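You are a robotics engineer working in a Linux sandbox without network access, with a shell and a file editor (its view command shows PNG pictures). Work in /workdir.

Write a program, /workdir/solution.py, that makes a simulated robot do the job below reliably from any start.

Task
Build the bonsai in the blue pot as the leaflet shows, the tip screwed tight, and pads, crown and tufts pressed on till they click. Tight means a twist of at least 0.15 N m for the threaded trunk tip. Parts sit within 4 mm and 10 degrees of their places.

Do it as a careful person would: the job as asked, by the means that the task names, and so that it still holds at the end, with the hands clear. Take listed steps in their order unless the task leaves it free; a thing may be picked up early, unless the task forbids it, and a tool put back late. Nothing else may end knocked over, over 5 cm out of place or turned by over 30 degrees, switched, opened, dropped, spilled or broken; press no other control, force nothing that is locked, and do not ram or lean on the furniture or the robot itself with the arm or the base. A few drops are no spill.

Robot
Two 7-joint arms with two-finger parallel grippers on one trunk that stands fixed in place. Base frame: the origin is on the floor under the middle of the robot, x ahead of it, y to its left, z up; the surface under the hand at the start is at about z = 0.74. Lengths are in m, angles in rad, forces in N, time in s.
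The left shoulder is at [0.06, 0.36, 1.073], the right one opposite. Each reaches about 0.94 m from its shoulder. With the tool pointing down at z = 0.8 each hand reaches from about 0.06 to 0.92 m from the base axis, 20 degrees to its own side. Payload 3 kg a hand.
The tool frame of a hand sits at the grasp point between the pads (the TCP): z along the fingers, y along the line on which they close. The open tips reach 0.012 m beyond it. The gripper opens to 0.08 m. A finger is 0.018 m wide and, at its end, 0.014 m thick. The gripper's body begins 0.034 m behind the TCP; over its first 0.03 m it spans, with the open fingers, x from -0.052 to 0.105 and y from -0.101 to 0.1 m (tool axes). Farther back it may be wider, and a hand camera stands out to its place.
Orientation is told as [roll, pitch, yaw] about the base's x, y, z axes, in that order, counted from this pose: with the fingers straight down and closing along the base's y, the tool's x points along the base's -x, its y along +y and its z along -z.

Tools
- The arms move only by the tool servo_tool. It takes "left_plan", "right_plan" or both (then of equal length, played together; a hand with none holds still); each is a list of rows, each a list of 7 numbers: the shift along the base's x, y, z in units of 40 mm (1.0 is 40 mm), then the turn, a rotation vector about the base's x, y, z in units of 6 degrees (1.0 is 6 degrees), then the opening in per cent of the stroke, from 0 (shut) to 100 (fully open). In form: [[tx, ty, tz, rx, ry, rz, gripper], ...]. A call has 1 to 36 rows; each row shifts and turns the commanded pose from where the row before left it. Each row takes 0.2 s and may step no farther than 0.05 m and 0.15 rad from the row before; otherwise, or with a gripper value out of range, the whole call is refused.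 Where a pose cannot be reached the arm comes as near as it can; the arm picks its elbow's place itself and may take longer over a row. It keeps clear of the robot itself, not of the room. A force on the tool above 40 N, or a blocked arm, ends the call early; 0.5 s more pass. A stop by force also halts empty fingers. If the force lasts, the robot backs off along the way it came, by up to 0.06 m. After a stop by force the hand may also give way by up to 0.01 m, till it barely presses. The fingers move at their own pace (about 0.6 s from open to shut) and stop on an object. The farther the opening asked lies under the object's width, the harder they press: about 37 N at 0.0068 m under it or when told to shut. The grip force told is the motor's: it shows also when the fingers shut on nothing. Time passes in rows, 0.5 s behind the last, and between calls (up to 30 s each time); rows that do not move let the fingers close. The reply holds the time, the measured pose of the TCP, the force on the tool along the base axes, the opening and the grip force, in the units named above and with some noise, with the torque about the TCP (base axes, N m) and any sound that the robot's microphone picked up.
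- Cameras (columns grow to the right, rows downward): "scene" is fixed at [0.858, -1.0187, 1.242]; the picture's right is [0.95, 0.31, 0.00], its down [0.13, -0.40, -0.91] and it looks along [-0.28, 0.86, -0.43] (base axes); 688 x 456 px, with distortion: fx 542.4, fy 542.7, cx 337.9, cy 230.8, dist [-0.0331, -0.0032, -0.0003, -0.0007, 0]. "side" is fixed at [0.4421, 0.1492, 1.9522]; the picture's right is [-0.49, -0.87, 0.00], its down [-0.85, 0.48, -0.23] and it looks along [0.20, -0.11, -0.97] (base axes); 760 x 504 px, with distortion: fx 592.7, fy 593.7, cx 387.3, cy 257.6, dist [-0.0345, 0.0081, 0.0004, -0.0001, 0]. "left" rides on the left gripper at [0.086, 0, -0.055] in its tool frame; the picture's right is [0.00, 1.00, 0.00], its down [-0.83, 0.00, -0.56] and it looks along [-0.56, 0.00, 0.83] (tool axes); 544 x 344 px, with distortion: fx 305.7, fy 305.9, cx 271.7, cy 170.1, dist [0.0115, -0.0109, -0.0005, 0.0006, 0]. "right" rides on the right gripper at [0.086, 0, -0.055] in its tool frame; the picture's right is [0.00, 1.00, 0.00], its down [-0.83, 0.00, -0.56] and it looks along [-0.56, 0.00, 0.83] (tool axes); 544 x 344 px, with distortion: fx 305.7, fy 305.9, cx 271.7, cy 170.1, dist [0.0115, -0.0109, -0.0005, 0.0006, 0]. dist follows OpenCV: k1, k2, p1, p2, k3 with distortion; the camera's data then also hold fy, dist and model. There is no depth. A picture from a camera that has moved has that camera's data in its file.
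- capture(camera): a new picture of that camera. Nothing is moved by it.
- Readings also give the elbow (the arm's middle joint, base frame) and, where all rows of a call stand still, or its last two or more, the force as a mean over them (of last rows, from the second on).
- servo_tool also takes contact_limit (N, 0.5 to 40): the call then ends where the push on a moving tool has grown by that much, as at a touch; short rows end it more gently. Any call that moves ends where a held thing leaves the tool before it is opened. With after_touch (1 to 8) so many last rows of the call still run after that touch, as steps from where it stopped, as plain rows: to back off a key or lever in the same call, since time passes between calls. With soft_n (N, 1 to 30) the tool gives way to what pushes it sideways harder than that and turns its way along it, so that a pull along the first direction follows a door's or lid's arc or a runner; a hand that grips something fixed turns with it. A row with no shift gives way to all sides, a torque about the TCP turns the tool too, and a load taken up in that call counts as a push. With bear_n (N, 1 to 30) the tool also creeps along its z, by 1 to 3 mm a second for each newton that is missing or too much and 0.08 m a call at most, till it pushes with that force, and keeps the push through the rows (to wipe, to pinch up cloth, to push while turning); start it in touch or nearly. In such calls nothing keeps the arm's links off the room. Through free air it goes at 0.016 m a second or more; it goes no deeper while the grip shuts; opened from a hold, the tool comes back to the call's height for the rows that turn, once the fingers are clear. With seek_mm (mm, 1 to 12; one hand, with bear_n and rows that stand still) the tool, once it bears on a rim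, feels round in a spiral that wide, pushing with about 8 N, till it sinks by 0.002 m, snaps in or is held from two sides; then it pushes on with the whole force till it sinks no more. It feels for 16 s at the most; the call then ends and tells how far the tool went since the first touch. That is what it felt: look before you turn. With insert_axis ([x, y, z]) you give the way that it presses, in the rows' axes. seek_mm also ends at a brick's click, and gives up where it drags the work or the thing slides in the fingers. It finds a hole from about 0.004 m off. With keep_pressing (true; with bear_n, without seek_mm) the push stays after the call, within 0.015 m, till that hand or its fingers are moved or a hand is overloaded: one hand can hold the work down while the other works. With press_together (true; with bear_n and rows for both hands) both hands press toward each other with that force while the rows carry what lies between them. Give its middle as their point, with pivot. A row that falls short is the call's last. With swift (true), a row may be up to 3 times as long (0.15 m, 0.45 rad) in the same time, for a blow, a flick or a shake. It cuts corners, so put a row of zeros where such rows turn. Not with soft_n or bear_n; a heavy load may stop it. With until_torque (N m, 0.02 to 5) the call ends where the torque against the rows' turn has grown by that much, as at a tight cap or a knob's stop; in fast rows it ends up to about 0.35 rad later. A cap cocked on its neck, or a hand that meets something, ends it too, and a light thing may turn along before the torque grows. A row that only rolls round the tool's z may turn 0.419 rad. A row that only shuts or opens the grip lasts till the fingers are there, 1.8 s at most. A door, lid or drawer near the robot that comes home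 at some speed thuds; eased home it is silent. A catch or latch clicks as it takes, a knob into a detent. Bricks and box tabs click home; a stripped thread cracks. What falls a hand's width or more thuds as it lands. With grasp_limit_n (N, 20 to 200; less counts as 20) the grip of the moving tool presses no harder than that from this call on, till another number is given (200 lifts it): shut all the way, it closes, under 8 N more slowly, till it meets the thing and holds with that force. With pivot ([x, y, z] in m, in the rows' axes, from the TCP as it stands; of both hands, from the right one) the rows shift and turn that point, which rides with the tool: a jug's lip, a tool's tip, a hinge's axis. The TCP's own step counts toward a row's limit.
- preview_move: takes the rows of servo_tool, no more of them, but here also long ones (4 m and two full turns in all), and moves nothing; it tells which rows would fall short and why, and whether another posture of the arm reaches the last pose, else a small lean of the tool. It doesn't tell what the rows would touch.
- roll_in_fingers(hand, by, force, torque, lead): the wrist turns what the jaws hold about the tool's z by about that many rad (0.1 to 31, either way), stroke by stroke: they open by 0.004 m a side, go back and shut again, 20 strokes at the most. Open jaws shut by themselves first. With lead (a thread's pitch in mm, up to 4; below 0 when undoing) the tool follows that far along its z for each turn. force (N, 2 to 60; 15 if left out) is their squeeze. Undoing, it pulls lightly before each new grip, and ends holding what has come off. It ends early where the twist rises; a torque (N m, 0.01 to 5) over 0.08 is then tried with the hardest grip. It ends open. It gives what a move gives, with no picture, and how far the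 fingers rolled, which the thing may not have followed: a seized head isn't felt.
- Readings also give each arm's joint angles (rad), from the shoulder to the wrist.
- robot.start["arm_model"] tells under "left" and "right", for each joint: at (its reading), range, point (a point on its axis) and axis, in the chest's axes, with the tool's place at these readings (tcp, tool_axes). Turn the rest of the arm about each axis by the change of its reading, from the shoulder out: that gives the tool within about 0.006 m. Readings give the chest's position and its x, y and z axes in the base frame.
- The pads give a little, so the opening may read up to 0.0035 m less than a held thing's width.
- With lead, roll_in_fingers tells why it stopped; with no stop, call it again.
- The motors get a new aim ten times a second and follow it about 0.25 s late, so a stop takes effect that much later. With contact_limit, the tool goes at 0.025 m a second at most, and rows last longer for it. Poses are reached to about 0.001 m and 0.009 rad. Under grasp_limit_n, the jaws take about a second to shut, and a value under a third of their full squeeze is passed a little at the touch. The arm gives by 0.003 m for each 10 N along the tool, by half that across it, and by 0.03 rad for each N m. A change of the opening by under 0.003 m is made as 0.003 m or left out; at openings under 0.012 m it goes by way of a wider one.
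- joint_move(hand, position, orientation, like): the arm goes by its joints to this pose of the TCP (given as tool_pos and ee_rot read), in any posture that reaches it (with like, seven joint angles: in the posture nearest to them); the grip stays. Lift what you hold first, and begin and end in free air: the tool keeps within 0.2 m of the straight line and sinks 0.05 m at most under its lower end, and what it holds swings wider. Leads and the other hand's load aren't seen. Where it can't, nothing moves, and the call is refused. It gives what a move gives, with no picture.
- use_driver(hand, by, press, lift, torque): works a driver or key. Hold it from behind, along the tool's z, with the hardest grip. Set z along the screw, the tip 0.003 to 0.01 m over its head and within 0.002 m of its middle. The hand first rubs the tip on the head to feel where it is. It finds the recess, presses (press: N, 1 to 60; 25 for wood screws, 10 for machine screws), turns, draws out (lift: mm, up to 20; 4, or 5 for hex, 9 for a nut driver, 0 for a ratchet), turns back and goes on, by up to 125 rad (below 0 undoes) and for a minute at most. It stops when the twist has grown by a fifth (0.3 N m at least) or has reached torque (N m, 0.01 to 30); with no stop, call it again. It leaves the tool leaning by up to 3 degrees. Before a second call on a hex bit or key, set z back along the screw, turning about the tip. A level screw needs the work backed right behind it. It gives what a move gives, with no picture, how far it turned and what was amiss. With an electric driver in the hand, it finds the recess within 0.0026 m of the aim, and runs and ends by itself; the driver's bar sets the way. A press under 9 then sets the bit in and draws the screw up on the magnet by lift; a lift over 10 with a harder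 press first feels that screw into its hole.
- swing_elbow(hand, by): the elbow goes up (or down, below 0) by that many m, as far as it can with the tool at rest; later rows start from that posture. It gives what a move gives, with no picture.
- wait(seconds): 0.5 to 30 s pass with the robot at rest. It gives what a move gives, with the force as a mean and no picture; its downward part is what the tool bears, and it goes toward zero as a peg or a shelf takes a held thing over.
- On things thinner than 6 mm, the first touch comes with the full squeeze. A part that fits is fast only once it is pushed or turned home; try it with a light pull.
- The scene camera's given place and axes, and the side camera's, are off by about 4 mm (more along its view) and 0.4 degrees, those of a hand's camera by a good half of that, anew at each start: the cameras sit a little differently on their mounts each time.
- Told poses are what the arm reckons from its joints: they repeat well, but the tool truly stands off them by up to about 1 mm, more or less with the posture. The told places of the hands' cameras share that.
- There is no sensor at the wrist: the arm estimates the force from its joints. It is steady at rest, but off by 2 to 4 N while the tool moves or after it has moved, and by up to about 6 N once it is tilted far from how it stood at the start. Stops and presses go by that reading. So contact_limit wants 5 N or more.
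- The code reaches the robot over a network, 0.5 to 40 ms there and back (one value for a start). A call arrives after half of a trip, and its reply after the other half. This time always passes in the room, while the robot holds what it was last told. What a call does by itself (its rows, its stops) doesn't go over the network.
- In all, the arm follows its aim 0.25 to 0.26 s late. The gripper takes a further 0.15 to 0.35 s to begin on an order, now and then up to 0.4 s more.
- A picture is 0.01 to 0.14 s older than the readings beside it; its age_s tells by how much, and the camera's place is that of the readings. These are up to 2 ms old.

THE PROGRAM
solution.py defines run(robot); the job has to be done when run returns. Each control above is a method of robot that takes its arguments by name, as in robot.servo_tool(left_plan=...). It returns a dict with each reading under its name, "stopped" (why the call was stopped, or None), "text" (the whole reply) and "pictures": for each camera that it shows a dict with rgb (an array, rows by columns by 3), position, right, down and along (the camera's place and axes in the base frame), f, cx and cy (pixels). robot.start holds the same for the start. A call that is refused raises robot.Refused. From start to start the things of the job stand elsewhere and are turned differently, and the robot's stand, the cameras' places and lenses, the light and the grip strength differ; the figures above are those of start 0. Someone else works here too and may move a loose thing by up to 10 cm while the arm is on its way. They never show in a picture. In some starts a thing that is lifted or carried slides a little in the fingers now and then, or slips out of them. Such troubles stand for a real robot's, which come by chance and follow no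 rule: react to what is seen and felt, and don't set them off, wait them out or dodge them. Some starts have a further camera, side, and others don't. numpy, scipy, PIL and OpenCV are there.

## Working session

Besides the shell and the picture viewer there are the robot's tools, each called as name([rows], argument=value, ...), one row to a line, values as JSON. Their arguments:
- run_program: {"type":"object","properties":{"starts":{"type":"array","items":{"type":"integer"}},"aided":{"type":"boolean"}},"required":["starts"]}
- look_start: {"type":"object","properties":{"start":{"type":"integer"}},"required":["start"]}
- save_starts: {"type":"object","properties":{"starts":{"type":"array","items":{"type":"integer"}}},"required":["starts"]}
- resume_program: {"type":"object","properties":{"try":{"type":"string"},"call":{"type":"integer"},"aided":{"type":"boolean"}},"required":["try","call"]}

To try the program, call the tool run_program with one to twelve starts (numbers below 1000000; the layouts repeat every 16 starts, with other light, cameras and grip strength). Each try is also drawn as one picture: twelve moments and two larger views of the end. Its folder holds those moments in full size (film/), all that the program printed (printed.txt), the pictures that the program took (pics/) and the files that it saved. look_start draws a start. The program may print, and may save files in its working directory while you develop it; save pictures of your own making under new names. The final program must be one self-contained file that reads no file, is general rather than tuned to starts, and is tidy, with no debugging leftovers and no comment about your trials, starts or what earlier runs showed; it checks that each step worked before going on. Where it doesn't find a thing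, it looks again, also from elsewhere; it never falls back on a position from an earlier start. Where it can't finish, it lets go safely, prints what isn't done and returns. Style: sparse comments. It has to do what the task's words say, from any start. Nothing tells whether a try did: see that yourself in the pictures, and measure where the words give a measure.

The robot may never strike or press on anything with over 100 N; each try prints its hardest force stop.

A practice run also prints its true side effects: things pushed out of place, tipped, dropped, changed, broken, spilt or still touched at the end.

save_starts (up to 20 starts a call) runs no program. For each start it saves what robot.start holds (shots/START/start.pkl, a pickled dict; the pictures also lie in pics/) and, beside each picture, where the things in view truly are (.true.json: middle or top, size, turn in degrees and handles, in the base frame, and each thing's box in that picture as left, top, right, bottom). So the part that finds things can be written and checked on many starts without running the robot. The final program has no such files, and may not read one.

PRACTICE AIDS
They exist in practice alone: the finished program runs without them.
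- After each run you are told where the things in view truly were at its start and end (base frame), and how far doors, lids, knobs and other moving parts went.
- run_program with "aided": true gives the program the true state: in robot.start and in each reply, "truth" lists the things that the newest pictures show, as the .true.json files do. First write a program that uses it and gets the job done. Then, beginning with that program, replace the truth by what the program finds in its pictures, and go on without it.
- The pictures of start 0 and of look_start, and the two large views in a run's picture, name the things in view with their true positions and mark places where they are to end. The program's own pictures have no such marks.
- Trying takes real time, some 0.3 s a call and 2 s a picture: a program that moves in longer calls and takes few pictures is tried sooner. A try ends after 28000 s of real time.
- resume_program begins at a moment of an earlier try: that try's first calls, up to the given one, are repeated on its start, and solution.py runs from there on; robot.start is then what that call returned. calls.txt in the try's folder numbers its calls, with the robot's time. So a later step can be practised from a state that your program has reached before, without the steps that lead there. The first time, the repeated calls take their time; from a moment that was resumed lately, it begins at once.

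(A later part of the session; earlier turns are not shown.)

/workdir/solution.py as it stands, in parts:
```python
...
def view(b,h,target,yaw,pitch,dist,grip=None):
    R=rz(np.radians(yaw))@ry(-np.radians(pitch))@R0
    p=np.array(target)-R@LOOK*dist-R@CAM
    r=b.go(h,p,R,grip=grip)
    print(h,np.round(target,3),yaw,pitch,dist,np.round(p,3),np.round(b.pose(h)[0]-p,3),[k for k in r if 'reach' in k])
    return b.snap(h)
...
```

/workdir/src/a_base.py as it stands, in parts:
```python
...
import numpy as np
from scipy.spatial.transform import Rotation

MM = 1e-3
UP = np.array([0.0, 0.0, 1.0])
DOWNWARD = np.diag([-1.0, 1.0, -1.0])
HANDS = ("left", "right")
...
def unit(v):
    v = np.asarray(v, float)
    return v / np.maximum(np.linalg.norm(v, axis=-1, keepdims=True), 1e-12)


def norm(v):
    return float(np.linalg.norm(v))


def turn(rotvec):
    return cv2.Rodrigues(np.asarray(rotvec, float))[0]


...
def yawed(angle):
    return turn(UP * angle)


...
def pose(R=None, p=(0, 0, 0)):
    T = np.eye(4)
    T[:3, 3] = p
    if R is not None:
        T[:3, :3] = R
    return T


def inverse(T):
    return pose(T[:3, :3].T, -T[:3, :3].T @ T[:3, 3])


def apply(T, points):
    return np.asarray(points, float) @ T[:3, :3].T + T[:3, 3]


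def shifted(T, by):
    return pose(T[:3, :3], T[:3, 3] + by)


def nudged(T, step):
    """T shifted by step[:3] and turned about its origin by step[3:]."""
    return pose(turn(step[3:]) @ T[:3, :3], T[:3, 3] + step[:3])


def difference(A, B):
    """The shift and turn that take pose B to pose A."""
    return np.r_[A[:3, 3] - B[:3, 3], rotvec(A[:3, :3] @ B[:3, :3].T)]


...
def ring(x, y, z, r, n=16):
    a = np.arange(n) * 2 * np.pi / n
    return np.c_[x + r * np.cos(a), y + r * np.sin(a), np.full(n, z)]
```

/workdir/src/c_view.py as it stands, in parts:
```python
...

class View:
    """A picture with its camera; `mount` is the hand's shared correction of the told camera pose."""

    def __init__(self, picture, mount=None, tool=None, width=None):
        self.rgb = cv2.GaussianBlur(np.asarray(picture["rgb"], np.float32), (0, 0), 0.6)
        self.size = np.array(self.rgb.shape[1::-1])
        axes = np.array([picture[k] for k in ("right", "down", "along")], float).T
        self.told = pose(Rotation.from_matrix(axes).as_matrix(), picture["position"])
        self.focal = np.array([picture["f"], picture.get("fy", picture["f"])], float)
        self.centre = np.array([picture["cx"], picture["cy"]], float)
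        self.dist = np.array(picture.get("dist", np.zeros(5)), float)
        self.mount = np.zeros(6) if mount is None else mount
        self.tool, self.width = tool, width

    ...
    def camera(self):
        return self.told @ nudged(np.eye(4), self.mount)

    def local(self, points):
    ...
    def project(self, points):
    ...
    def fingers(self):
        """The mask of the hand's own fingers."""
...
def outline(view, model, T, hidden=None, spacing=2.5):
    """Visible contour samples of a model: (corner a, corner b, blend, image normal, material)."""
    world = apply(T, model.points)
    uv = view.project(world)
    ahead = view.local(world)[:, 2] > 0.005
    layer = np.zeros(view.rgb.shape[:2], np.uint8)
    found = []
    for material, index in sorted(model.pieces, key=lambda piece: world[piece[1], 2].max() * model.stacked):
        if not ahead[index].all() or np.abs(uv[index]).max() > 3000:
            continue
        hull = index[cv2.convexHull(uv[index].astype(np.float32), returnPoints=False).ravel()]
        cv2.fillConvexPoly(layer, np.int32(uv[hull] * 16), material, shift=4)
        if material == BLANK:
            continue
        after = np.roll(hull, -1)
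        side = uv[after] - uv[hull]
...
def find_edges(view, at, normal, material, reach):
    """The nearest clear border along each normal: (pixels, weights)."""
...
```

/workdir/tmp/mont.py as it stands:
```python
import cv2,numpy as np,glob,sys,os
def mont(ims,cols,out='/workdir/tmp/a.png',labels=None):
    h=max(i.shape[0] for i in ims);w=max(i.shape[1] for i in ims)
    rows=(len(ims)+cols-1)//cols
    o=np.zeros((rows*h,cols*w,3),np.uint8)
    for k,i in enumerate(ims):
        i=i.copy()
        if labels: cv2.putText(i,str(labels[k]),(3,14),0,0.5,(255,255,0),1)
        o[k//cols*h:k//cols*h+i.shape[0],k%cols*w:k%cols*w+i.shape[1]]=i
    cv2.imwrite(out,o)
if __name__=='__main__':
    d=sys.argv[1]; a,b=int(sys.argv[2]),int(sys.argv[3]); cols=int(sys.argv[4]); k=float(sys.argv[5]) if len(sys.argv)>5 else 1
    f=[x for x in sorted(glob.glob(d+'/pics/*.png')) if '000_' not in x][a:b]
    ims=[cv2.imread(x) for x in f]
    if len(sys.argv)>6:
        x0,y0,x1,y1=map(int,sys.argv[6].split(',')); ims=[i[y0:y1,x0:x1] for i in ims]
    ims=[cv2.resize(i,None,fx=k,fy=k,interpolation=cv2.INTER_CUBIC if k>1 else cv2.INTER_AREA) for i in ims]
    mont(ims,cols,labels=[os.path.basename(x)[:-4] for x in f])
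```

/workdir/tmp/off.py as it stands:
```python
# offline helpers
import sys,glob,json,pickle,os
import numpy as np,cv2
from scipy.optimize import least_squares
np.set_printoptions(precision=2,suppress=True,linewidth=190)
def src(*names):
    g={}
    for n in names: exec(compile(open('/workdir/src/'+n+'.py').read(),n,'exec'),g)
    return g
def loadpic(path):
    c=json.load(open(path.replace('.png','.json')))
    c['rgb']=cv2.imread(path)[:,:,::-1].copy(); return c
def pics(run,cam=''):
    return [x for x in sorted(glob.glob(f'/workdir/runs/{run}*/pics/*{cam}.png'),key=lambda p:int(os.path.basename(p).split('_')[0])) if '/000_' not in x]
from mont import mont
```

```bash
cd /workdir/src; sed -i 's/^from scipy.spatial.transform import Rotation/from scipy.interpolate import CubicSpline\nfrom scipy.spatial.transform import Rotation/' a_base.py
cat > b_models.py <<'E'


# ---------------------------------------------------------------- the kit (mm; built parts share the pot's axes)

BARK, DISC, HOLE, PEG, RIM, IN_MOSS, STEEL, LEAF, BLOSSOM, STONE, BLANK = range(1, 12)
# The mix of red, green and blue in which a material stands out; all zero means any contrast.
MATERIALS = {m: np.array(mix, float) for m, mix in {
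    BARK: (-0.33, -0.33, -0.33), DISC: (0.4, 0.3, 0.4), HOLE: (-0.4, -0.3, -0.4), PEG: (-1.5, 1.5, 0),
    RIM: (0, -1, 1), IN_MOSS: (0, -1, 1), STEEL: (0, 0, 0), LEAF: (-0.6, 0, -0.2), BLOSSOM: (0.5, -1, 0),
    STONE: (0, 0, 0)}.items()}
# How far a material's contour strays from its model, in mm.
ROUGHNESS = np.array([1, 0.7, 0.1, 0.1, 0.2, 0.5, 0.2, 0.3, 1.5, 1.5, 0.8, 1]) * MM
COVERS = [(DISC, BARK), (HOLE, DISC), (PEG, BARK), (STEEL, IN_MOSS), (STEEL, RIM), (PEG, IN_MOSS), (STEEL, DISC),
          (STEEL, HOLE), (STEEL, BARK)]

SECTION_HEIGHT = 25.5
PEG_FOOT, PEG_LENGTH = 28.0, 9.0
# foot and top as (x, y, radius), the coloured disc's radius, and each twig's nodes up to its peg
SECTIONS = {
    "red": ((0, 0, 20.9), (-4, 0, 18.8), 16.65,
            [[(-21, 4, 13.5), (-50, 6, 11), (-72, 25, 10.6), (-85, 32, 19), (-88, 33, 25)],
             [(-21, 4, 13.5), (-51, 7, 10.6), (-82, -14.6, 9), (-99, -24, 18), (-104, -25, 25)]]),
    "yellow": ((-4, 0, 18.9), (4, -1, 17.4), 15.28,
               [[(17, 1, 13), (52, -3, 10.5), (82, -15.5, 9.3), (100, -21.5, 17.5), (104, -22, 25)],
                [(17, -1, 13), (48, -3.5, 10.8), (69.7, 22.5, 9.6), (81.5, 33, 18.4), (86, 34, 25)]]),
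    "blue": ((4, -1, 17.7), (2, 3, 16.1), 13.85,
             [[(0, 13, 13), (5, 39, 10.7), (18.7, 59, 9.7), (26, 71.3, 17.5), (27, 74, 25)],
              [(1, 13, 13), (4, 39, 10.2), (-19, 56, 9.2), (-29.7, 66.5, 17.5), (-30, 70, 25)]]),
    "white": ((2, 3, 16.1), (-3, 0, 14.8), 12.55,
              [[(-11, -1, 13), (-32, 0.2, 10.5), (-44, -4.6, 10.5), (-54, -7.4, 17.2), (-56, -8, 25)]]),
    "orange": ((-3, 0, 14.9), (0, 0, 13.1), 10.83,
               [[(11, -1, 12.7), (26, -8.6, 12), (43, -7.7, 12), (49.3, -6.8, 18), (52, -8, 25)]]),
}
MOSS, STUMP_TOP, ROD_TOP, STUD_TOP = 43.5, 58.0, 186.0, 198.7
ROD = (-8, 16)
HOLLOWS = {"large rock": (66, -34, 16.7), "medium rock": (74, 28, 13.65), "small rock": (-72, -36, 10.65)}
TUFT_PEGS = [(24, -40, 46.3), (-36, -40, 46.3)]
# (height, radius) pairs of the round parts
PROFILES = {
    "large rock": [(0, 15), (10, 15.5), (18, 17.6), (28, 15), (36, 9.5), (40, 3)],
    "medium rock": [(0, 12), (8, 12.3), (14, 13.5), (22, 11.5), (28, 7.3), (31, 2.3)],
    "small rock": [(0, 9), (7, 9.3), (12, 10.8), (18, 9.5), (23.5, 6), (26, 2)],
    "tuft": [(0, 9.6), (5.4, 13.9), (10.7, 14.1), (17.2, 11.6), (21.4, 4.9)],
    "pad": [(0, 21), (6, 25.9), (12, 25.3), (19, 20.9), (23.9, 7)],
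    "crown": [(0, 21), (7, 26.5), (15, 26.5), (25, 21), (31, 7)],
    "tip": [(0, 13), (15.2, 12.8), (26.2, 7.2), (30, 4)],
}
TIP_PEG_FOOT = 30.0


class Model:
    """A body as convex pieces, each a material and its corner points."""

    def __init__(self, pieces):
        self.points = np.vstack([points for _, points in pieces]) * MM
        ends = np.cumsum([0] + [len(points) for _, points in pieces])
        self.pieces = [(m, np.arange(ends[i], ends[i + 1])) for i, (m, _) in enumerate(pieces)]


def box(x0, x1, y0, y1, z0, z1):
    return np.array([[x, y, z] for x in (x0, x1) for y in (y0, y1) for z in (z0, z1)], float)


def lathe(x, y, profile, n=16):
    return np.vstack([ring(x, y, z, r, n) for z, r in profile])


def twig_line(nodes, n=12):
    line = CubicSpline(np.linspace(0, 1, len(nodes)), nodes, bc_type="natural")(np.linspace(0, 1, n + 1))
    return line, np.linspace(5.8, 2.8, n + 1)


def twig_pieces(nodes):
    line, radii = twig_line(nodes)
    along = unit(np.gradient(line, axis=0))
    side = unit(np.cross(UP, line[-1] - line[0]))
    side = unit(side - along * (along @ side)[:, None])
    circle = ring(0, 0, 0, 1, 12)
    rings = line[:, None] + radii[:, None, None] * (side[:, None] * circle[:, :1]
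                                                    + np.cross(along, side)[:, None] * circle[:, 1:2])
    return [(BARK, np.vstack(rings[i:i + 2])) for i in range(len(line) - 1)]


def peg_pieces(x, y, z):
    return [(BARK, lathe(x, y, [(z - 3.3, 5.9), (z, 5.9)])),
            (PEG, lathe(x, y, [(z, 2.04), (z + PEG_LENGTH - 1.1, 2.04), (z + PEG_LENGTH - 0.1, 1.04)], 12))]


def section_pieces(name):
    foot, top, disc, twigs = SECTIONS[name]
    h = SECTION_HEIGHT
    pieces = [(BARK, np.vstack([ring(foot[0], foot[1], 0, foot[2]), ring(top[0], top[1], h - 0.1, top[2])])),
              (DISC, ring(top[0], top[1], h, disc, 32))]
    pieces.append((HOLE, box(-4.11, 4.11, -4.11, 4.11, h + 0.02, h + 0.02)))
    for nodes in twigs:
        pieces += twig_pieces(nodes) + peg_pieces(*nodes[-1][:2], PEG_FOOT)
    return pieces


def rod_pieces(above):
    x, y = ROD
    return [(STEEL, box(x - 4, x + 4, y - 4, y + 4, above, ROD_TOP)),
            (STEEL, lathe(x, y, [(ROD_TOP, 2.9), (STUD_TOP - 1, 2.9), (STUD_TOP, 1.9)]))]


def tray_pieces():
    x, y, wall, rim = 105, 70, 5.8, 47
    pieces = []
    for s in (-1, 1):
        pieces.append((RIM, np.vstack([box(12 - x, x - 12, s * (y - wall), s * (y - wall), MOSS, rim),
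                                       box(12 - x, x - 12, s * y, s * y, rim, rim)])))
        pieces.append((RIM, np.vstack([box(s * (x - wall), s * (x - wall), 12 - y, y - 12, MOSS, rim),
                                       box(s * x, s * x, 12 - y, y - 12, rim, rim)])))
        pieces += [(BLANK, box(s * (x - 14), s * (x + 2), t * (y - 14), t * (y + 2), MOSS, rim + 1)) for t in (-1, 1)]
    pieces += [(IN_MOSS, ring(hx, hy, MOSS, r, 32)) for hx, hy, r in HOLLOWS.values()]
    for px, py, pz in TUFT_PEGS:
        pieces += [(IN_MOSS, lathe(px, py, [(MOSS, 5.75), (pz, 5.75)])),
                   (BLANK, lathe(px, py, [(pz, 2), (pz + PEG_LENGTH, 2)]))]
    return pieces + [(IN_MOSS, lathe(*ROD, [(MOSS, 28.5), (STUMP_TOP, 20.9)]))]


def part_pieces(kind):
    if kind in SECTIONS:
        return section_pieces(kind)
    if kind == "tip":
        return [(BARK, lathe(0, 0, PROFILES[kind][:3])), (BARK, lathe(0, 0, PROFILES[kind][2:]))] + peg_pieces(
            0, 0, TIP_PEG_FOOT)
    material = STONE if kind in HOLLOWS else BLOSSOM if kind == "tuft" else LEAF
    return [(material, lathe(0, 0, PROFILES[kind], 24))]


def finger_pieces(width):
    """Both fingers in the tool frame, in m."""
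    pieces = []
    for s in (-1, 1):
        inner = s * width / 2 / MM
        tip = box(-9.5, 9.5, inner, inner + s * 15, -10, 12)
        shank = np.vstack([box(-10, 10, inner + s * 4, inner + s * 15, -10, -10),
                           box(-11, 11, inner + s * 14, inner + s * 27, -50, -26)])
        pieces += [tip * MM, shank * MM]
    return pieces


MODELS = {kind: Model(part_pieces(kind)) for kind in [*SECTIONS, *PROFILES]}
BARE_POT = Model(tray_pieces() + rod_pieces(STUMP_TOP))
E
python3 - <<'E'
s=open('/workdir/src/c_view.py').read()
s=s.replace(" * model.stacked","")
s=s.replace("self.focal = np.array(","self.told_focal = np.array(").replace("np.zeros(6) if mount is None","np.zeros(7) if mount is None")
s=s.replace('''        return self.told @ nudged(np.eye(4), self.mount)
''','''        return self.told @ nudged(np.eye(4), self.mount[:6])

    @property
    def focal(self):
        return self.told_focal * (1 + self.mount[6])
''')
s+='''

class Fit:
    """A fitted pose, its covariance, and per material the share of the contour that was seen."""

    def __init__(self, T, covariance, seen):
        self.T, self.covariance, self.seen = T, covariance, seen

    def share(self, *materials):
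        hits = [self.seen[m] for m in materials or self.seen if m in self.seen]
        return float(np.concatenate(hits).mean()) if hits else 0.0


def fit_pose(model, start, views, spread, reaches=(6, 4, 3, 2), prior=None, hidden=None, mounts=()):
    """Slides the model's contours onto the pictures' edges.

    spread is the doubt about `prior` (shift, turn; base axes); `mounts` are refined along with the pose."""
    T = start
    prior = start if prior is None else prior
    hidden = hidden or [view.fingers() for view in views]
    spread = np.concatenate([spread] + [MOUNT_SPREAD] * len(mounts))
    covariance, seen = np.diag(spread ** 2), {}
    for reach in reaches:
        blocks = [edge_equations(view, model, T, mask, reach, mounts) for view, mask in zip(views, hidden)]
        blocks = [block for block in blocks if block is not None]
        if not blocks:
            return Fit(T, covariance, {})
        J, miss, weight, noise, material = (np.concatenate(x) for x in zip(*blocks))
        offset = np.concatenate([difference(T, prior), *mounts])
        step = np.zeros(len(spread))
        for _ in range(5):
            w = (weight / noise) ** 2 / (1 + ((miss + J @ step) / np.maximum(noise, reach / 4)) ** 2) / 4
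            covariance = np.linalg.inv((J.T * w) @ J + np.diag(spread ** -2))
            step = -covariance @ ((J.T * w) @ miss + offset / spread ** 2)
        T = nudged(T, step[:6])
        for i, mount in enumerate(mounts):
            mount += step[6 + 7 * i:13 + 7 * i]
        hit = (weight > 0.2) & (np.abs(miss + J @ step) < 1.5 * noise)
        seen = {m: hit[material == m] for m in np.unique(material)}
    return Fit(T, covariance[:6, :6], seen)


def edge_equations(view, model, T, hidden, reach, mounts):
    """Per contour sample: the derivatives of its miss, the miss, its weight, its noise and its material."""
    samples = outline(view, model, T, hidden)
    if samples is None:
        return None
    a, b, blend, normal, material = samples
    local = model.points[a] + (model.points[b] - model.points[a]) * blend[:, None]
    at = view.project(apply(T, local))
    noise = np.hypot(0.4, ROUGHNESS[material] * view.focal[0] / view.local(apply(T, local))[:, 2])
    edge, weight = find_edges(view, at, normal, material, max(reach, np.round(2 * np.median(noise))))
    J = np.zeros((len(at), 6 + 7 * len(mounts)))
    for i, step in enumerate(np.eye(6) * 1e-5):
        J[:, i] = ((view.project(apply(nudged(T, step), local)) - at) * normal).sum(1) / 1e-5
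    for k, mount in enumerate(mounts):
        for i in range(7 if mount is view.mount else 0):
            mount[i] += 1e-5
            J[:, 6 + 7 * k + i] = ((view.project(apply(T, local)) - at) * normal).sum(1) / 1e-5
            mount[i] -= 1e-5
    return J, ((at - edge) * normal).sum(1), weight, noise, material
'''
s=s.replace('class View:','MOUNT_SPREAD = np.array([0.003, 0.003, 0.003, 0.005, 0.005, 0.005, 0.004])\n\n\nclass View:')
open('/workdir/src/c_view.py','w').write(s)
E
cat > /workdir/tmp/lib1.py <<'E'
np.set_printoptions(precision=2,suppress=True,linewidth=170)
def T_(x,y,z,yaw=0,pitch=0): return pose(yawed(np.radians(yaw))@turn([0,-np.radians(pitch),0])@DOWNWARD,[x,y,z])
def show(T): return np.r_[T[:3,3]*1e3,np.degrees(Rotation.from_matrix(T[:3,:3]).as_euler('xyz'))]
class Bot:
    def __init__(s,robot):
        s.r=robot; s.last=robot.start; s.grip={h:robot.start[h+'_gripper_width']/.0008 for h in HANDS}; s.mount={h:np.zeros(7) for h in HANDS}
    def tool(s,h): return pose(Rotation.from_euler('xyz',s.last[h+'_ee_rot']).as_matrix()@DOWNWARD,s.last[h+'_tool_pos'])
    def send(s,h,rows,**kw):
        s.last=s.r.servo_tool(**{h+'_plan':[[float(v) for v in r] for r in rows]},**kw); return s.last
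    def go(s,h,T,step=0.045,still=0,**kw):
        d=difference(T,s.tool(h)); n=int(max(1,np.ceil(norm(d[:3])/step),np.ceil(norm(d[3:])/.14)))
        rows=[[*(d[:3]/n/.04),*(np.degrees(d[3:])/n/6),s.grip[h]]]*n+[[0]*6+[s.grip[h]]]*still
        while rows:
            s.send(h,rows[:36],**kw); rows=rows[36:]
            if s.last['stopped']: break
        return s.last
    def exact(s,h,T):
        for i in range(4):
            s.go(h,T); d=difference(T,s.tool(h))
            if norm(d[:3])<.0003 and norm(d[3:])<.004: break
    def jaws(s,h,w,**kw):
        s.grip[h]=min(100,w/.0008); return s.send(h,[[0]*6+[s.grip[h]]],**kw)
    def snap(s,h):
        return View(s.r.capture(camera=h)['pictures'][h],s.mount[h],s.tool(h),s.last[h+'_gripper_width'])
    def say(s,h,tag=''):
        L=s.last; skip=('stopped','text','t','pictures','truth','chest position','chest axes')
        extra={k:v for k,v in L.items() if k not in skip and not k.startswith(('left_','right_')) and 'allow a turn' not in k}
        T=s.tool(h)
        print(tag,'t',L['t'],T[:3,3]*1e3,'F',L[h+'_force'],'M',L[h+'_moment'],'w',L[h+'_gripper_width'],L[h+'_finger_force'],L['stopped'] or '',extra or '')
def overlay(view,model,T,name):
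    im=cv2.resize(np.uint8(view.rgb[:,:,::-1]),None,fx=2,fy=2,interpolation=cv2.INTER_CUBIC)
    o=outline(view,model,T,view.fingers())
    if o:
        a,b,bl,n,m=o; W=apply(T,model.points)
        for u in view.project(W[a]+(W[b]-W[a])*bl[:,None])*2+.5: cv2.circle(im,(int(u[0]+.5),int(u[1]+.5)),0,(255,255,0),-1)
    cs,_=cv2.findContours(np.uint8(view.fingers()),cv2.RETR_LIST,cv2.CHAIN_APPROX_SIMPLE); cv2.drawContours(im,[c*2 for c in cs],-1,(0,0,255),1)
    cv2.imwrite(name+'.png',im)
FREE=np.array([.004]*3+[.15]*3); FLAT=np.array([.004,.004,.001,1e-4,1e-4,.1])
M0={'left':np.array([.99,-1.4,1.05,-2.9,-2.9,2.3,-4.5])*1e-3,'right':np.array([-.65,-.07,1.98,3.57,3.55,-1.66,.7])*1e-3}
POT0=pose(yawed(np.radians(-78.32)),[.72032,-.03407,.74])
E
cat > /workdir/tmp/mk.sh <<'E'
#!/bin/bash
# experiment: core + lib1 + stdin
cd /workdir; cat src/a_base.py src/b_models.py src/c_view.py tmp/lib1.py - > solution.py
E
chmod +x /workdir/tmp/mk.sh; /workdir/tmp/mk.sh <<'E'
def run(robot):
    b=Bot(robot); b.mount={h:M0[h].copy() for h in HANDS}; h='left'
    Y=pose(yawed(np.radians(-3.91)),[.5706,.35061,.749])
    G=T_(.5706,.35061,.749+.021,-3.91)
    A=shifted(G,[0,0,.06])
    b.go(h,A); print('first',difference(b.tool(h),A)*1e3)
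    b.send(h,[[0]*6+[100]]*3); print('still',difference(b.tool(h),A)*1e3)
    for i in range(3): b.go(h,A); print('corr',difference(b.tool(h),A)*1e3)
    for d in ([.0002,0,0],[.0005,0,0],[0,.0005,0],[0,-.001,0],[0,0,.0005],[0,0,-.0005]):
        p=b.tool(h); b.send(h,[[*(np.array(d)/.04),0,0,0,100]]); print(np.array(d)*1e3,difference(b.tool(h),p)*1e3)
    b.jaws(h,.06); b.exact(h,G); b.say(h,'at'); v=b.snap(h)
    f=fit_pose(MODELS['yellow'],Y,[v],FREE); print('pre',show(f.T),f.share(DISC),f.share(HOLE),f.share(BARK),np.sqrt(np.diag(f.covariance))*1e3); overlay(v,MODELS['yellow'],f.T,'o1')
    b.jaws(h,0); b.say(h,'shut'); held=inverse(b.tool(h))@Y
    b.go(h,shifted(b.tool(h),[0,0,.05])); b.say(h,'lift'); v=b.snap(h)
    f=fit_pose(MODELS['yellow'],b.tool(h)@held,[v],FREE,(20,12,8,5,3,2)); print('held',show(f.T),show(b.tool(h)@held),f.share(DISC),f.share(HOLE),np.sqrt(np.diag(f.covariance))*1e3); overlay(v,MODELS['yellow'],f.T,'o2')
    held=inverse(b.tool(h))@f.T
    b.go(h,shifted(b.tool(h),[0,0,.19]))
    place=lambda z:POT0@pose(None,[-.008,.016,z])@inverse(held)
    b.exact(h,place(.225)); v=b.snap(h)
    f=fit_pose(BARE_POT,POT0,[v],FLAT); print('pot',show(f.T),f.share()); overlay(v,BARE_POT,f.T,'o3')
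    b.exact(h,place(.203)); b.say(h,'above'); print(show(inverse(POT0)@b.tool(h)@held))
    for z in (.19,.184,.176):
        b.go(h,place(z),step=.003,contact_limit=6); b.say(h,z); print(show(inverse(POT0)@b.tool(h)@held))
    b.snap(h)
E
```

```text
(no output)
```

run_program(starts=[0])

```text
start 0: the program ran to its end; ended at 31 s after 34 calls; force stops 0; side effects: pine trunk is still touched; picture: runs/008_start0/film.png
truly, at the start (base frame, m): glazed pot middle [0.72, -0.035, 0.839], turned -78.0 degrees; large rock middle [0.581, 0.051, 0.76], turned -60.0 degrees; medium rock middle [0.597, -0.028, 0.755], turned 109.0 degrees; small rock middle [0.511, -0.069, 0.753], turned -135.0 degrees; thickest trunk section middle [0.868, 0.169, 0.755], turned 86.0 degrees; thick trunk section middle [0.614, 0.353, 0.768], turned -4.0 degrees; medium trunk section middle [0.601, 0.156, 0.768], turned -91.0 degrees; thin trunk section middle [0.489, 0.243, 0.759], turned 76.0 degrees; thinnest trunk section middle [0.703, 0.189, 0.768], turned 4.0 degrees; blossom tuft middle [0.856, -0.023, 0.75], turned 152.0 degrees; blossom tuft middle [0.581, -0.191, 0.75], turned 3.0 degrees; foliage pad middle [0.683, -0.497, 0.75], turned 6.0 degrees; foliage pad middle [0.539, -0.296, 0.75], turned 144.0 degrees; foliage pad middle [0.563, -0.467, 0.75], turned 43.0 degrees; foliage pad middle [0.583, -0.094, 0.75], turned 0.0 degrees; foliage pad middle [0.788, -0.349, 0.75], turned 141.0 degrees
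truly, at the end (base frame, m): glazed pot middle [0.72, -0.035, 0.839], turned -78.0 degrees; large rock middle [0.581, 0.051, 0.76], turned -60.0 degrees; medium rock middle [0.597, -0.028, 0.755], turned 109.0 degrees; small rock middle [0.511, -0.069, 0.753], turned -135.0 degrees; thickest trunk section middle [0.868, 0.169, 0.755], turned 86.0 degrees; thick trunk section middle [0.75, -0.065, 0.936], turned -77.0 degrees; medium trunk section middle [0.601, 0.156, 0.768], turned -91.0 degrees; thin trunk section middle [0.489, 0.243, 0.759], turned 76.0 degrees; thinnest trunk section middle [0.703, 0.189, 0.768], turned 4.0 degrees; blossom tuft middle [0.856, -0.023, 0.75], turned 152.0 degrees; blossom tuft middle [0.581, -0.191, 0.75], turned 3.0 degrees; foliage pad middle [0.683, -0.497, 0.75], turned 6.0 degrees; foliage pad middle [0.539, -0.296, 0.75], turned 144.0 degrees; foliage pad middle [0.563, -0.467, 0.75], turned 43.0 degrees; foliage pad middle [0.583, -0.094, 0.75], turned 0.0 degrees; foliage pad middle [0.788, -0.349, 0.75], turned 141.0 degrees
first [-0.2  -0.11 -0.8  -4.85  2.34  0.25]
still [-0.1  -0.01 -0.8  -3.86  2.26  2.25]
corr [-0.1   0.49  0.5   4.85 -2.35 -4.75]
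corr [ 0.   -0.41 -0.5   2.99 -0.2   3.24]
corr [ 0.1  -0.51  0.6  -2.79  3.2   0.25]
[0.2 0.  0. ] [ 0.3   0.7   0.   -0.07 -1.    2.  ]
[0.5 0.  0. ] [0. 0. 0. 0. 0. 0.]
[0.  0.5 0. ] [-0.1  0.   0.   0.   0.   0. ]
[ 0. -1.  0.] [ 0.3 -1.1 -0.1  0.   0.   0. ]
[0.  0.  0.5] [-0.1  0.  -0.1  0.   0.   0. ]
[ 0.   0.  -0.5] [0.1 0.  0.  0.  0.  0. ]
at t 14.2 [570.4 349.8 769.8] F [0.5, 1.7, 0.3] M [-0.04, 0.01, -0.03] w 0.0602 0.1  
pre [570.67 350.48 748.42  -0.05   0.09  -4.88] 1.0 1.0 0.9420289855072463 [ 0.43  0.15  0.19  5.75  7.35 19.32]
shut t 15.9 [571.1 350.1 769.6] F [1.2, 0.4, 0.8] M [0.03, 0.11, 0.05] w 0.0349 36.9  
lift t 16.9 [570.7 350.2 819.6] F [0.3, 1.5, -2.3] M [0.03, -0.01, -0.04] w 0.0349 36.8  
held [570.31 351.4  798.72   0.27   0.14  -4.94] [570.16 350.75 799.     0.11   0.11  -3.91] 1.0 0.0 [ 0.53  0.2   0.29  7.2  10.1  39.27]
pot [720.96 -33.1  739.49   0.     0.   -78.46] 0.9617834394904459
above t 26.6 [732.8 -24.3 963.7] F [2.7, 1.6, -1.1] M [-0.08, 0.44, 0.0] w 0.0349 37.3  
[ -7.44  15.21 202.81  -0.12  -0.1   -0.13]
0.19 t 28.2 [733.1 -23.6 951.3] F [1.5, 0.0, -0.4] M [0.21, 0.22, 0.17] w 0.0349 36.8  
[ -8.06  15.65 190.41  -0.12  -0.1   -0.13]
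0.184 t 29.3 [733.9 -23.8 944.8] F [1.7, -0.7, 0.2] M [0.0, 0.06, 0.21] w 0.0349 36.8  
[ -7.69  16.39 183.91  -0.12  -0.15  -0.13]
0.176 t 30.5 [733.8 -24.2 937.9] F [-0.2, -1.7, 0.3] M [-0.03, -0.16, 0.13] w 0.0349 37.0  
[ -7.45  16.25 177.02  -0.01   0.19   0.39]
```

```bash
cd /workdir; ls runs/008_start0 runs/008_start0/pics | tr '\n' ' '; tail -12 runs/008_start0/calls.txt | cut -c1-200; cd tmp; python3 -c "
from off import *
d=glob.glob('/workdir/runs/008*/')[0]
f=[glob.glob(d+'**/o%d.png'%i,recursive=True)[0] for i in (1,2,3)]
ims=[cv2.imread(x)[200:,150:950] for x in f]+[cv2.resize(cv2.imread(pics('008')[-1]),None,fx=2,fy=2)[200:,150:950]]
mont(ims,2)"
```

```text
runs/008_start0: calls.txt film film.png o1.png o2.png o3.png pics printed.txt solution.py  runs/008_start0/pics: 000_left.json 000_left.png 000_right.json 000_right.png 000_scene.json 000_scene.png 000_side.json 000_side.png 019_left.json 019_left.png 023_left.json 023_left.png 030_left.json 030_left.png 039_left.json 039_left.png 23 22.0 s servo_tool
24 22.7 s servo_tool
25 23.5 s servo_tool
26 23.5 s capture
27 24.3 s servo_tool
28 25.2 s servo_tool
29 25.9 s servo_tool
30 26.6 s servo_tool
31 28.2 s servo_tool
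32 29.3 s servo_tool
33 30.5 s servo_tool
34 30.5 s capture
```

View /workdir/tmp/a.png

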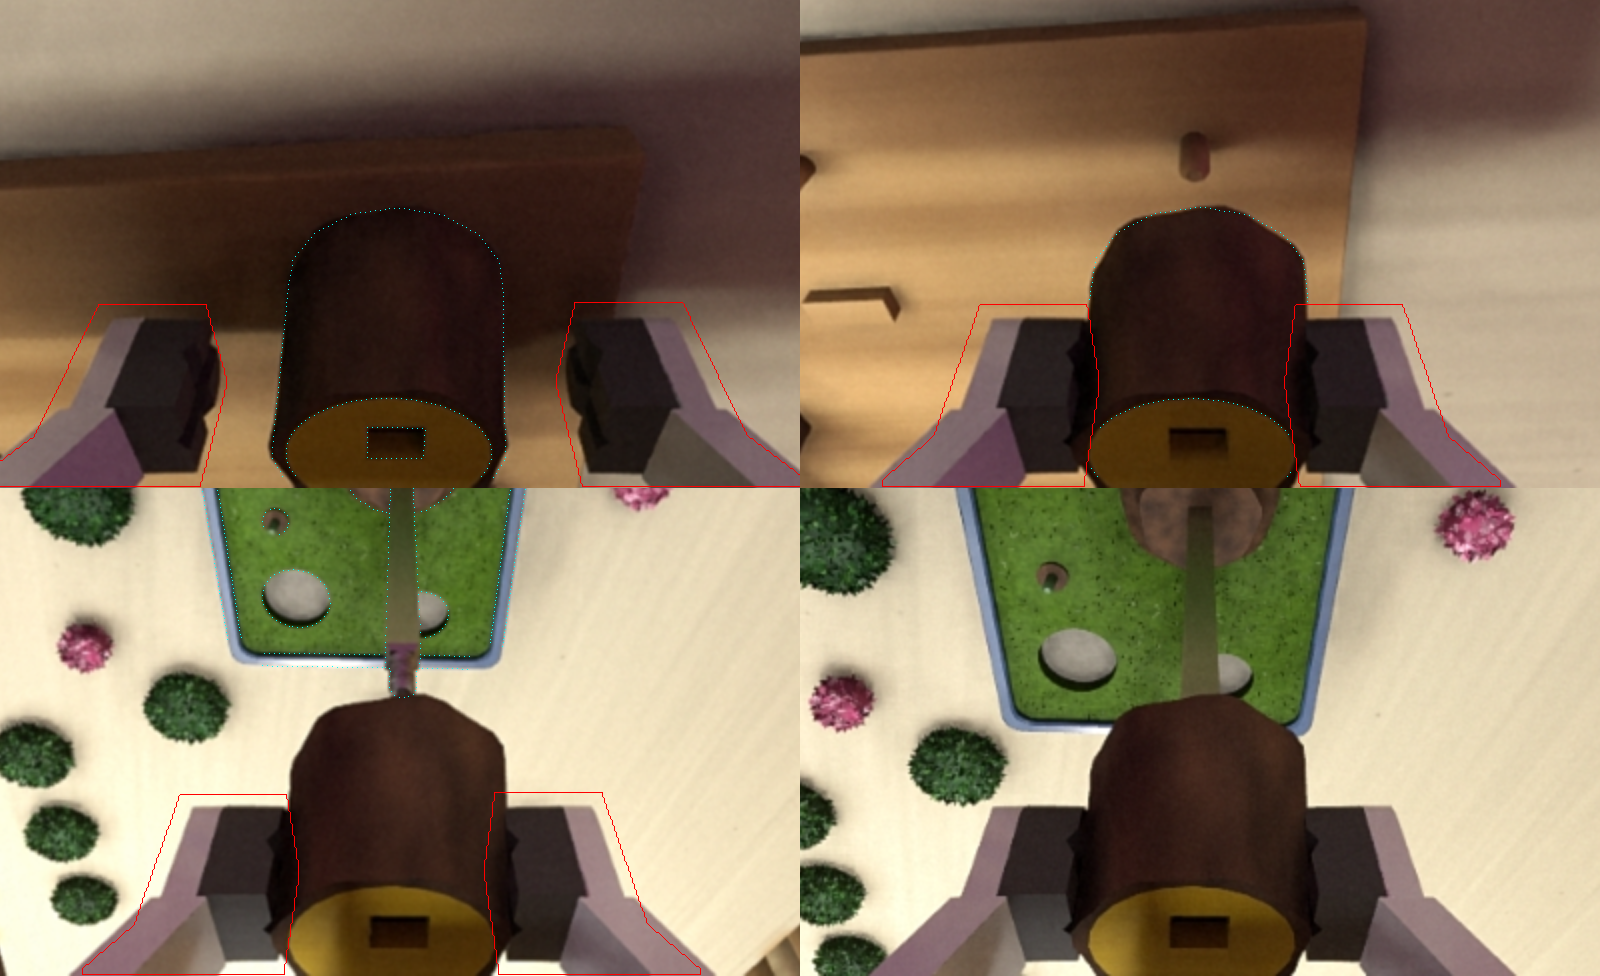

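```bash
cd /workdir; python3 - <<'E'
s=open('/workdir/src/c_view.py').read()
s=s.replace("sorted(model.pieces, key=lambda piece: world[piece[1], 2].max())","model.pieces")
open('/workdir/src/c_view.py','w').write(s)
s=open('/workdir/src/b_models.py').read()
s=s.replace('''corner points."""

    def __init__(self, pieces):
''','''corner points; higher pieces cover lower ones."""

    def __init__(self, pieces):
        pieces = sorted(pieces, key=lambda piece: piece[1][:, 2].max())
''')
open('/workdir/src/b_models.py','w').write(s)
E
tmp/mk.sh <<'E'
def run(robot):
    b=Bot(robot); b.mount={h:M0[h].copy() for h in HANDS}; h='left'; b.grip[h]=0
    b.say(h)
    b.go(h,shifted(b.tool(h),[0,0,-.028]),step=.005,contact_limit=6); b.say(h,'down')
    b.go(h,shifted(b.tool(h),[0,0,-.01]),step=.002,contact_limit=6); b.say(h,'palm')
    b.go(h,shifted(b.tool(h),[0,0,.003]))
    b.jaws(h,.045); b.say(h,'open'); print(b.last['text']); b.snap(h)
    b.last=robot.wait(seconds=1); b.say(h)
    b.go(h,shifted(b.tool(h),[0,0,.06])); b.snap(h)
E
```

```text
(no output)
```

resume_program(try="runs/008_start0", call=33)

```text
start 0: the program ran to its end; ended at 39 s after 8 calls; force stops 0; side effects: none; picture: runs/009_start0/film.png
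truly, at the start (base frame, m): glazed pot middle [0.72, -0.035, 0.839], turned -78.0 degrees; large rock middle [0.581, 0.051, 0.76], turned -60.0 degrees; medium rock middle [0.597, -0.028, 0.755], turned 109.0 degrees; small rock middle [0.511, -0.069, 0.753], turned -135.0 degrees; thickest trunk section middle [0.868, 0.169, 0.755], turned 86.0 degrees; thick trunk section middle [0.614, 0.353, 0.768], turned -4.0 degrees; medium trunk section middle [0.601, 0.156, 0.768], turned -91.0 degrees; thin trunk section middle [0.489, 0.243, 0.759], turned 76.0 degrees; thinnest trunk section middle [0.703, 0.189, 0.768], turned 4.0 degrees; blossom tuft middle [0.856, -0.023, 0.75], turned 152.0 degrees; blossom tuft middle [0.581, -0.191, 0.75], turned 3.0 degrees; foliage pad middle [0.683, -0.497, 0.75], turned 6.0 degrees; foliage pad middle [0.539, -0.296, 0.75], turned 144.0 degrees; foliage pad middle [0.563, -0.467, 0.75], turned 43.0 degrees; foliage pad middle [0.583, -0.094, 0.75], turned 0.0 degrees; foliage pad middle [0.788, -0.349, 0.75], turned 141.0 degrees
truly, at the end (base frame, m): glazed pot middle [0.72, -0.035, 0.839], turned -78.0 degrees; large rock middle [0.581, 0.051, 0.76], turned -60.0 degrees; medium rock middle [0.597, -0.028, 0.755], turned 109.0 degrees; small rock middle [0.511, -0.069, 0.753], turned -135.0 degrees; thickest trunk section middle [0.868, 0.169, 0.755], turned 86.0 degrees; thick trunk section middle [0.75, -0.066, 0.816], turned -78.0 degrees; medium trunk section middle [0.601, 0.156, 0.768], turned -91.0 degrees; thin trunk section middle [0.489, 0.243, 0.759], turned 76.0 degrees; thinnest trunk section middle [0.703, 0.189, 0.768], turned 4.0 degrees; blossom tuft middle [0.856, -0.023, 0.75], turned 152.0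 degrees; blossom tuft middle [0.581, -0.191, 0.75], turned 3.0 degrees; foliage pad middle [0.683, -0.497, 0.75], turned 6.0 degrees; foliage pad middle [0.539, -0.296, 0.75], turned 144.0 degrees; foliage pad middle [0.563, -0.467, 0.75], turned 43.0 degrees; foliage pad middle [0.583, -0.094, 0.75], turned 0.0 degrees; foliage pad middle [0.788, -0.349, 0.75], turned 141.0 degrees
04, 1.0]], 'slides': [False, False, False, False, False, False, False], 'tcp': [0.6138, 0.1357, -0.0355], 'tool_axes': [[-1.0, -0.0001, -0.0014], [-0.0001, 1.0, -0.0004], [0.0014, -0.0004, -1.0]]}, 'right': {'at': [0.05568, -0.34523, 0.08203, 2.46458, 0.03246, 1.02137, 0.11589], 'range': [[-2.86234, 2.86234], [-1.72788, 1.72788], [-2.86234, 2.86234], [0.10472, 3.03687], [-2.86234, 2.86234], [-0.57596, 3.12414], [-3.64774, 2.07694]], 'point': [[0.06, -0.36, 0.0], [0.06, -0.36, 0.0], [-0.0468, -0.366, 0.2974], [0.0301, -0.3549, 0.3252], [0.3979, -0.3094, 0.195], [0.3979, -0.3094, 0.195], [0.4853, -0.2992, 0.088]], 'axis': [[0.0, 0.0, 1.0], [-0.0557, 0.9984, 0.0], [-0.3379, -0.0189, 0.941], [-0.1325, 0.9908, -0.0277], [0.8471, 0.0987, -0.5222], [-0.1157, 0.9933, 0.0], [0.0001, 0.0, -1.0]], 'slides': [False, False, False, False, False, False, False], 'tcp': [0.4853, -0.2992, -0.012], 'tool_axes': [[-1.0, 0.0, -0.0001], [0.0, 1.0, 0.0], [0.0001, 0.0, -1.0]]}}}
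down t 32.2 [733.9 -24.2 909.1] F [1.9, -1.7, 3.0] M [0.1, -0.03, 0.12] w 0.0349 37.0  
palm t 34.1 [733.9 -24.1 905.5] F [2.0, 0.6, -0.1] M [0.3, 0.39, 0.2] w 0.0349 37.3 stopped in row 6 (left hand): the force on the tool changed by as much as was asked; the commanded pose now lies on the row's line, as far along as the tool got {'stopped in row 6 (left hand)': "the force on the tool changed by as much as was asked; the commanded pose now lies on the row's line, as far along as the tool got"}
open t 36.4 [733.7 -24.1 905.9] F [3.0, 0.5, -1.1] M [0.3, 0.4, 0.24] w 0.0448 0.0  {'heard': 'thud'}
t: 36.4
left_tool_pos: [0.7337, -0.0241, 0.9059]
left_ee_rot: [-0.002, 0.002, -1.34]
left_force: [3.0, 0.5, -1.1]
left_mean force: [3.21, 0.24, -1.05]
left_moment: [0.3, 0.4, 0.24]
left_gripper_width: 0.0448
left_finger_force: 0.0
left_joint angles: [0.389, 0.951, 0.222, 1.047, -0.195, 1.166, -0.744]
left_elbow: [0.334, 0.2281, 1.191]
right_tool_pos: [0.4852, -0.2993, 1.061]
right_ee_rot: [0.0, 0.0, 0.0]
right_force: [1.1, -1.9, 0.0]
right_mean force: [1.24, -2.11, -0.04]
right_moment: [0.14, 0.09, -0.19]
right_gripper_width: 0.08
right_finger_force: 0.0
right_joint angles: [0.056, -0.346, 0.082, 2.464, 0.031, 1.021, 0.115]
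right_elbow: [0.0301, -0.3551, 1.3982]
left joints allow a turn about the tool's z of: [3.142, -2.967]
chest position: [-0.0, 0.0, 1.073]
chest axes: [[1.0, 0.0, 0.0], [0.0, 1.0, 0.0], [0.0, 0.0, 1.0]]
heard: thud
 t 38.1 [733.7 -24.1 905.9] F [3.0, 0.3, -0.9] M [0.32, 0.4, 0.24] w 0.0448 0.1
```

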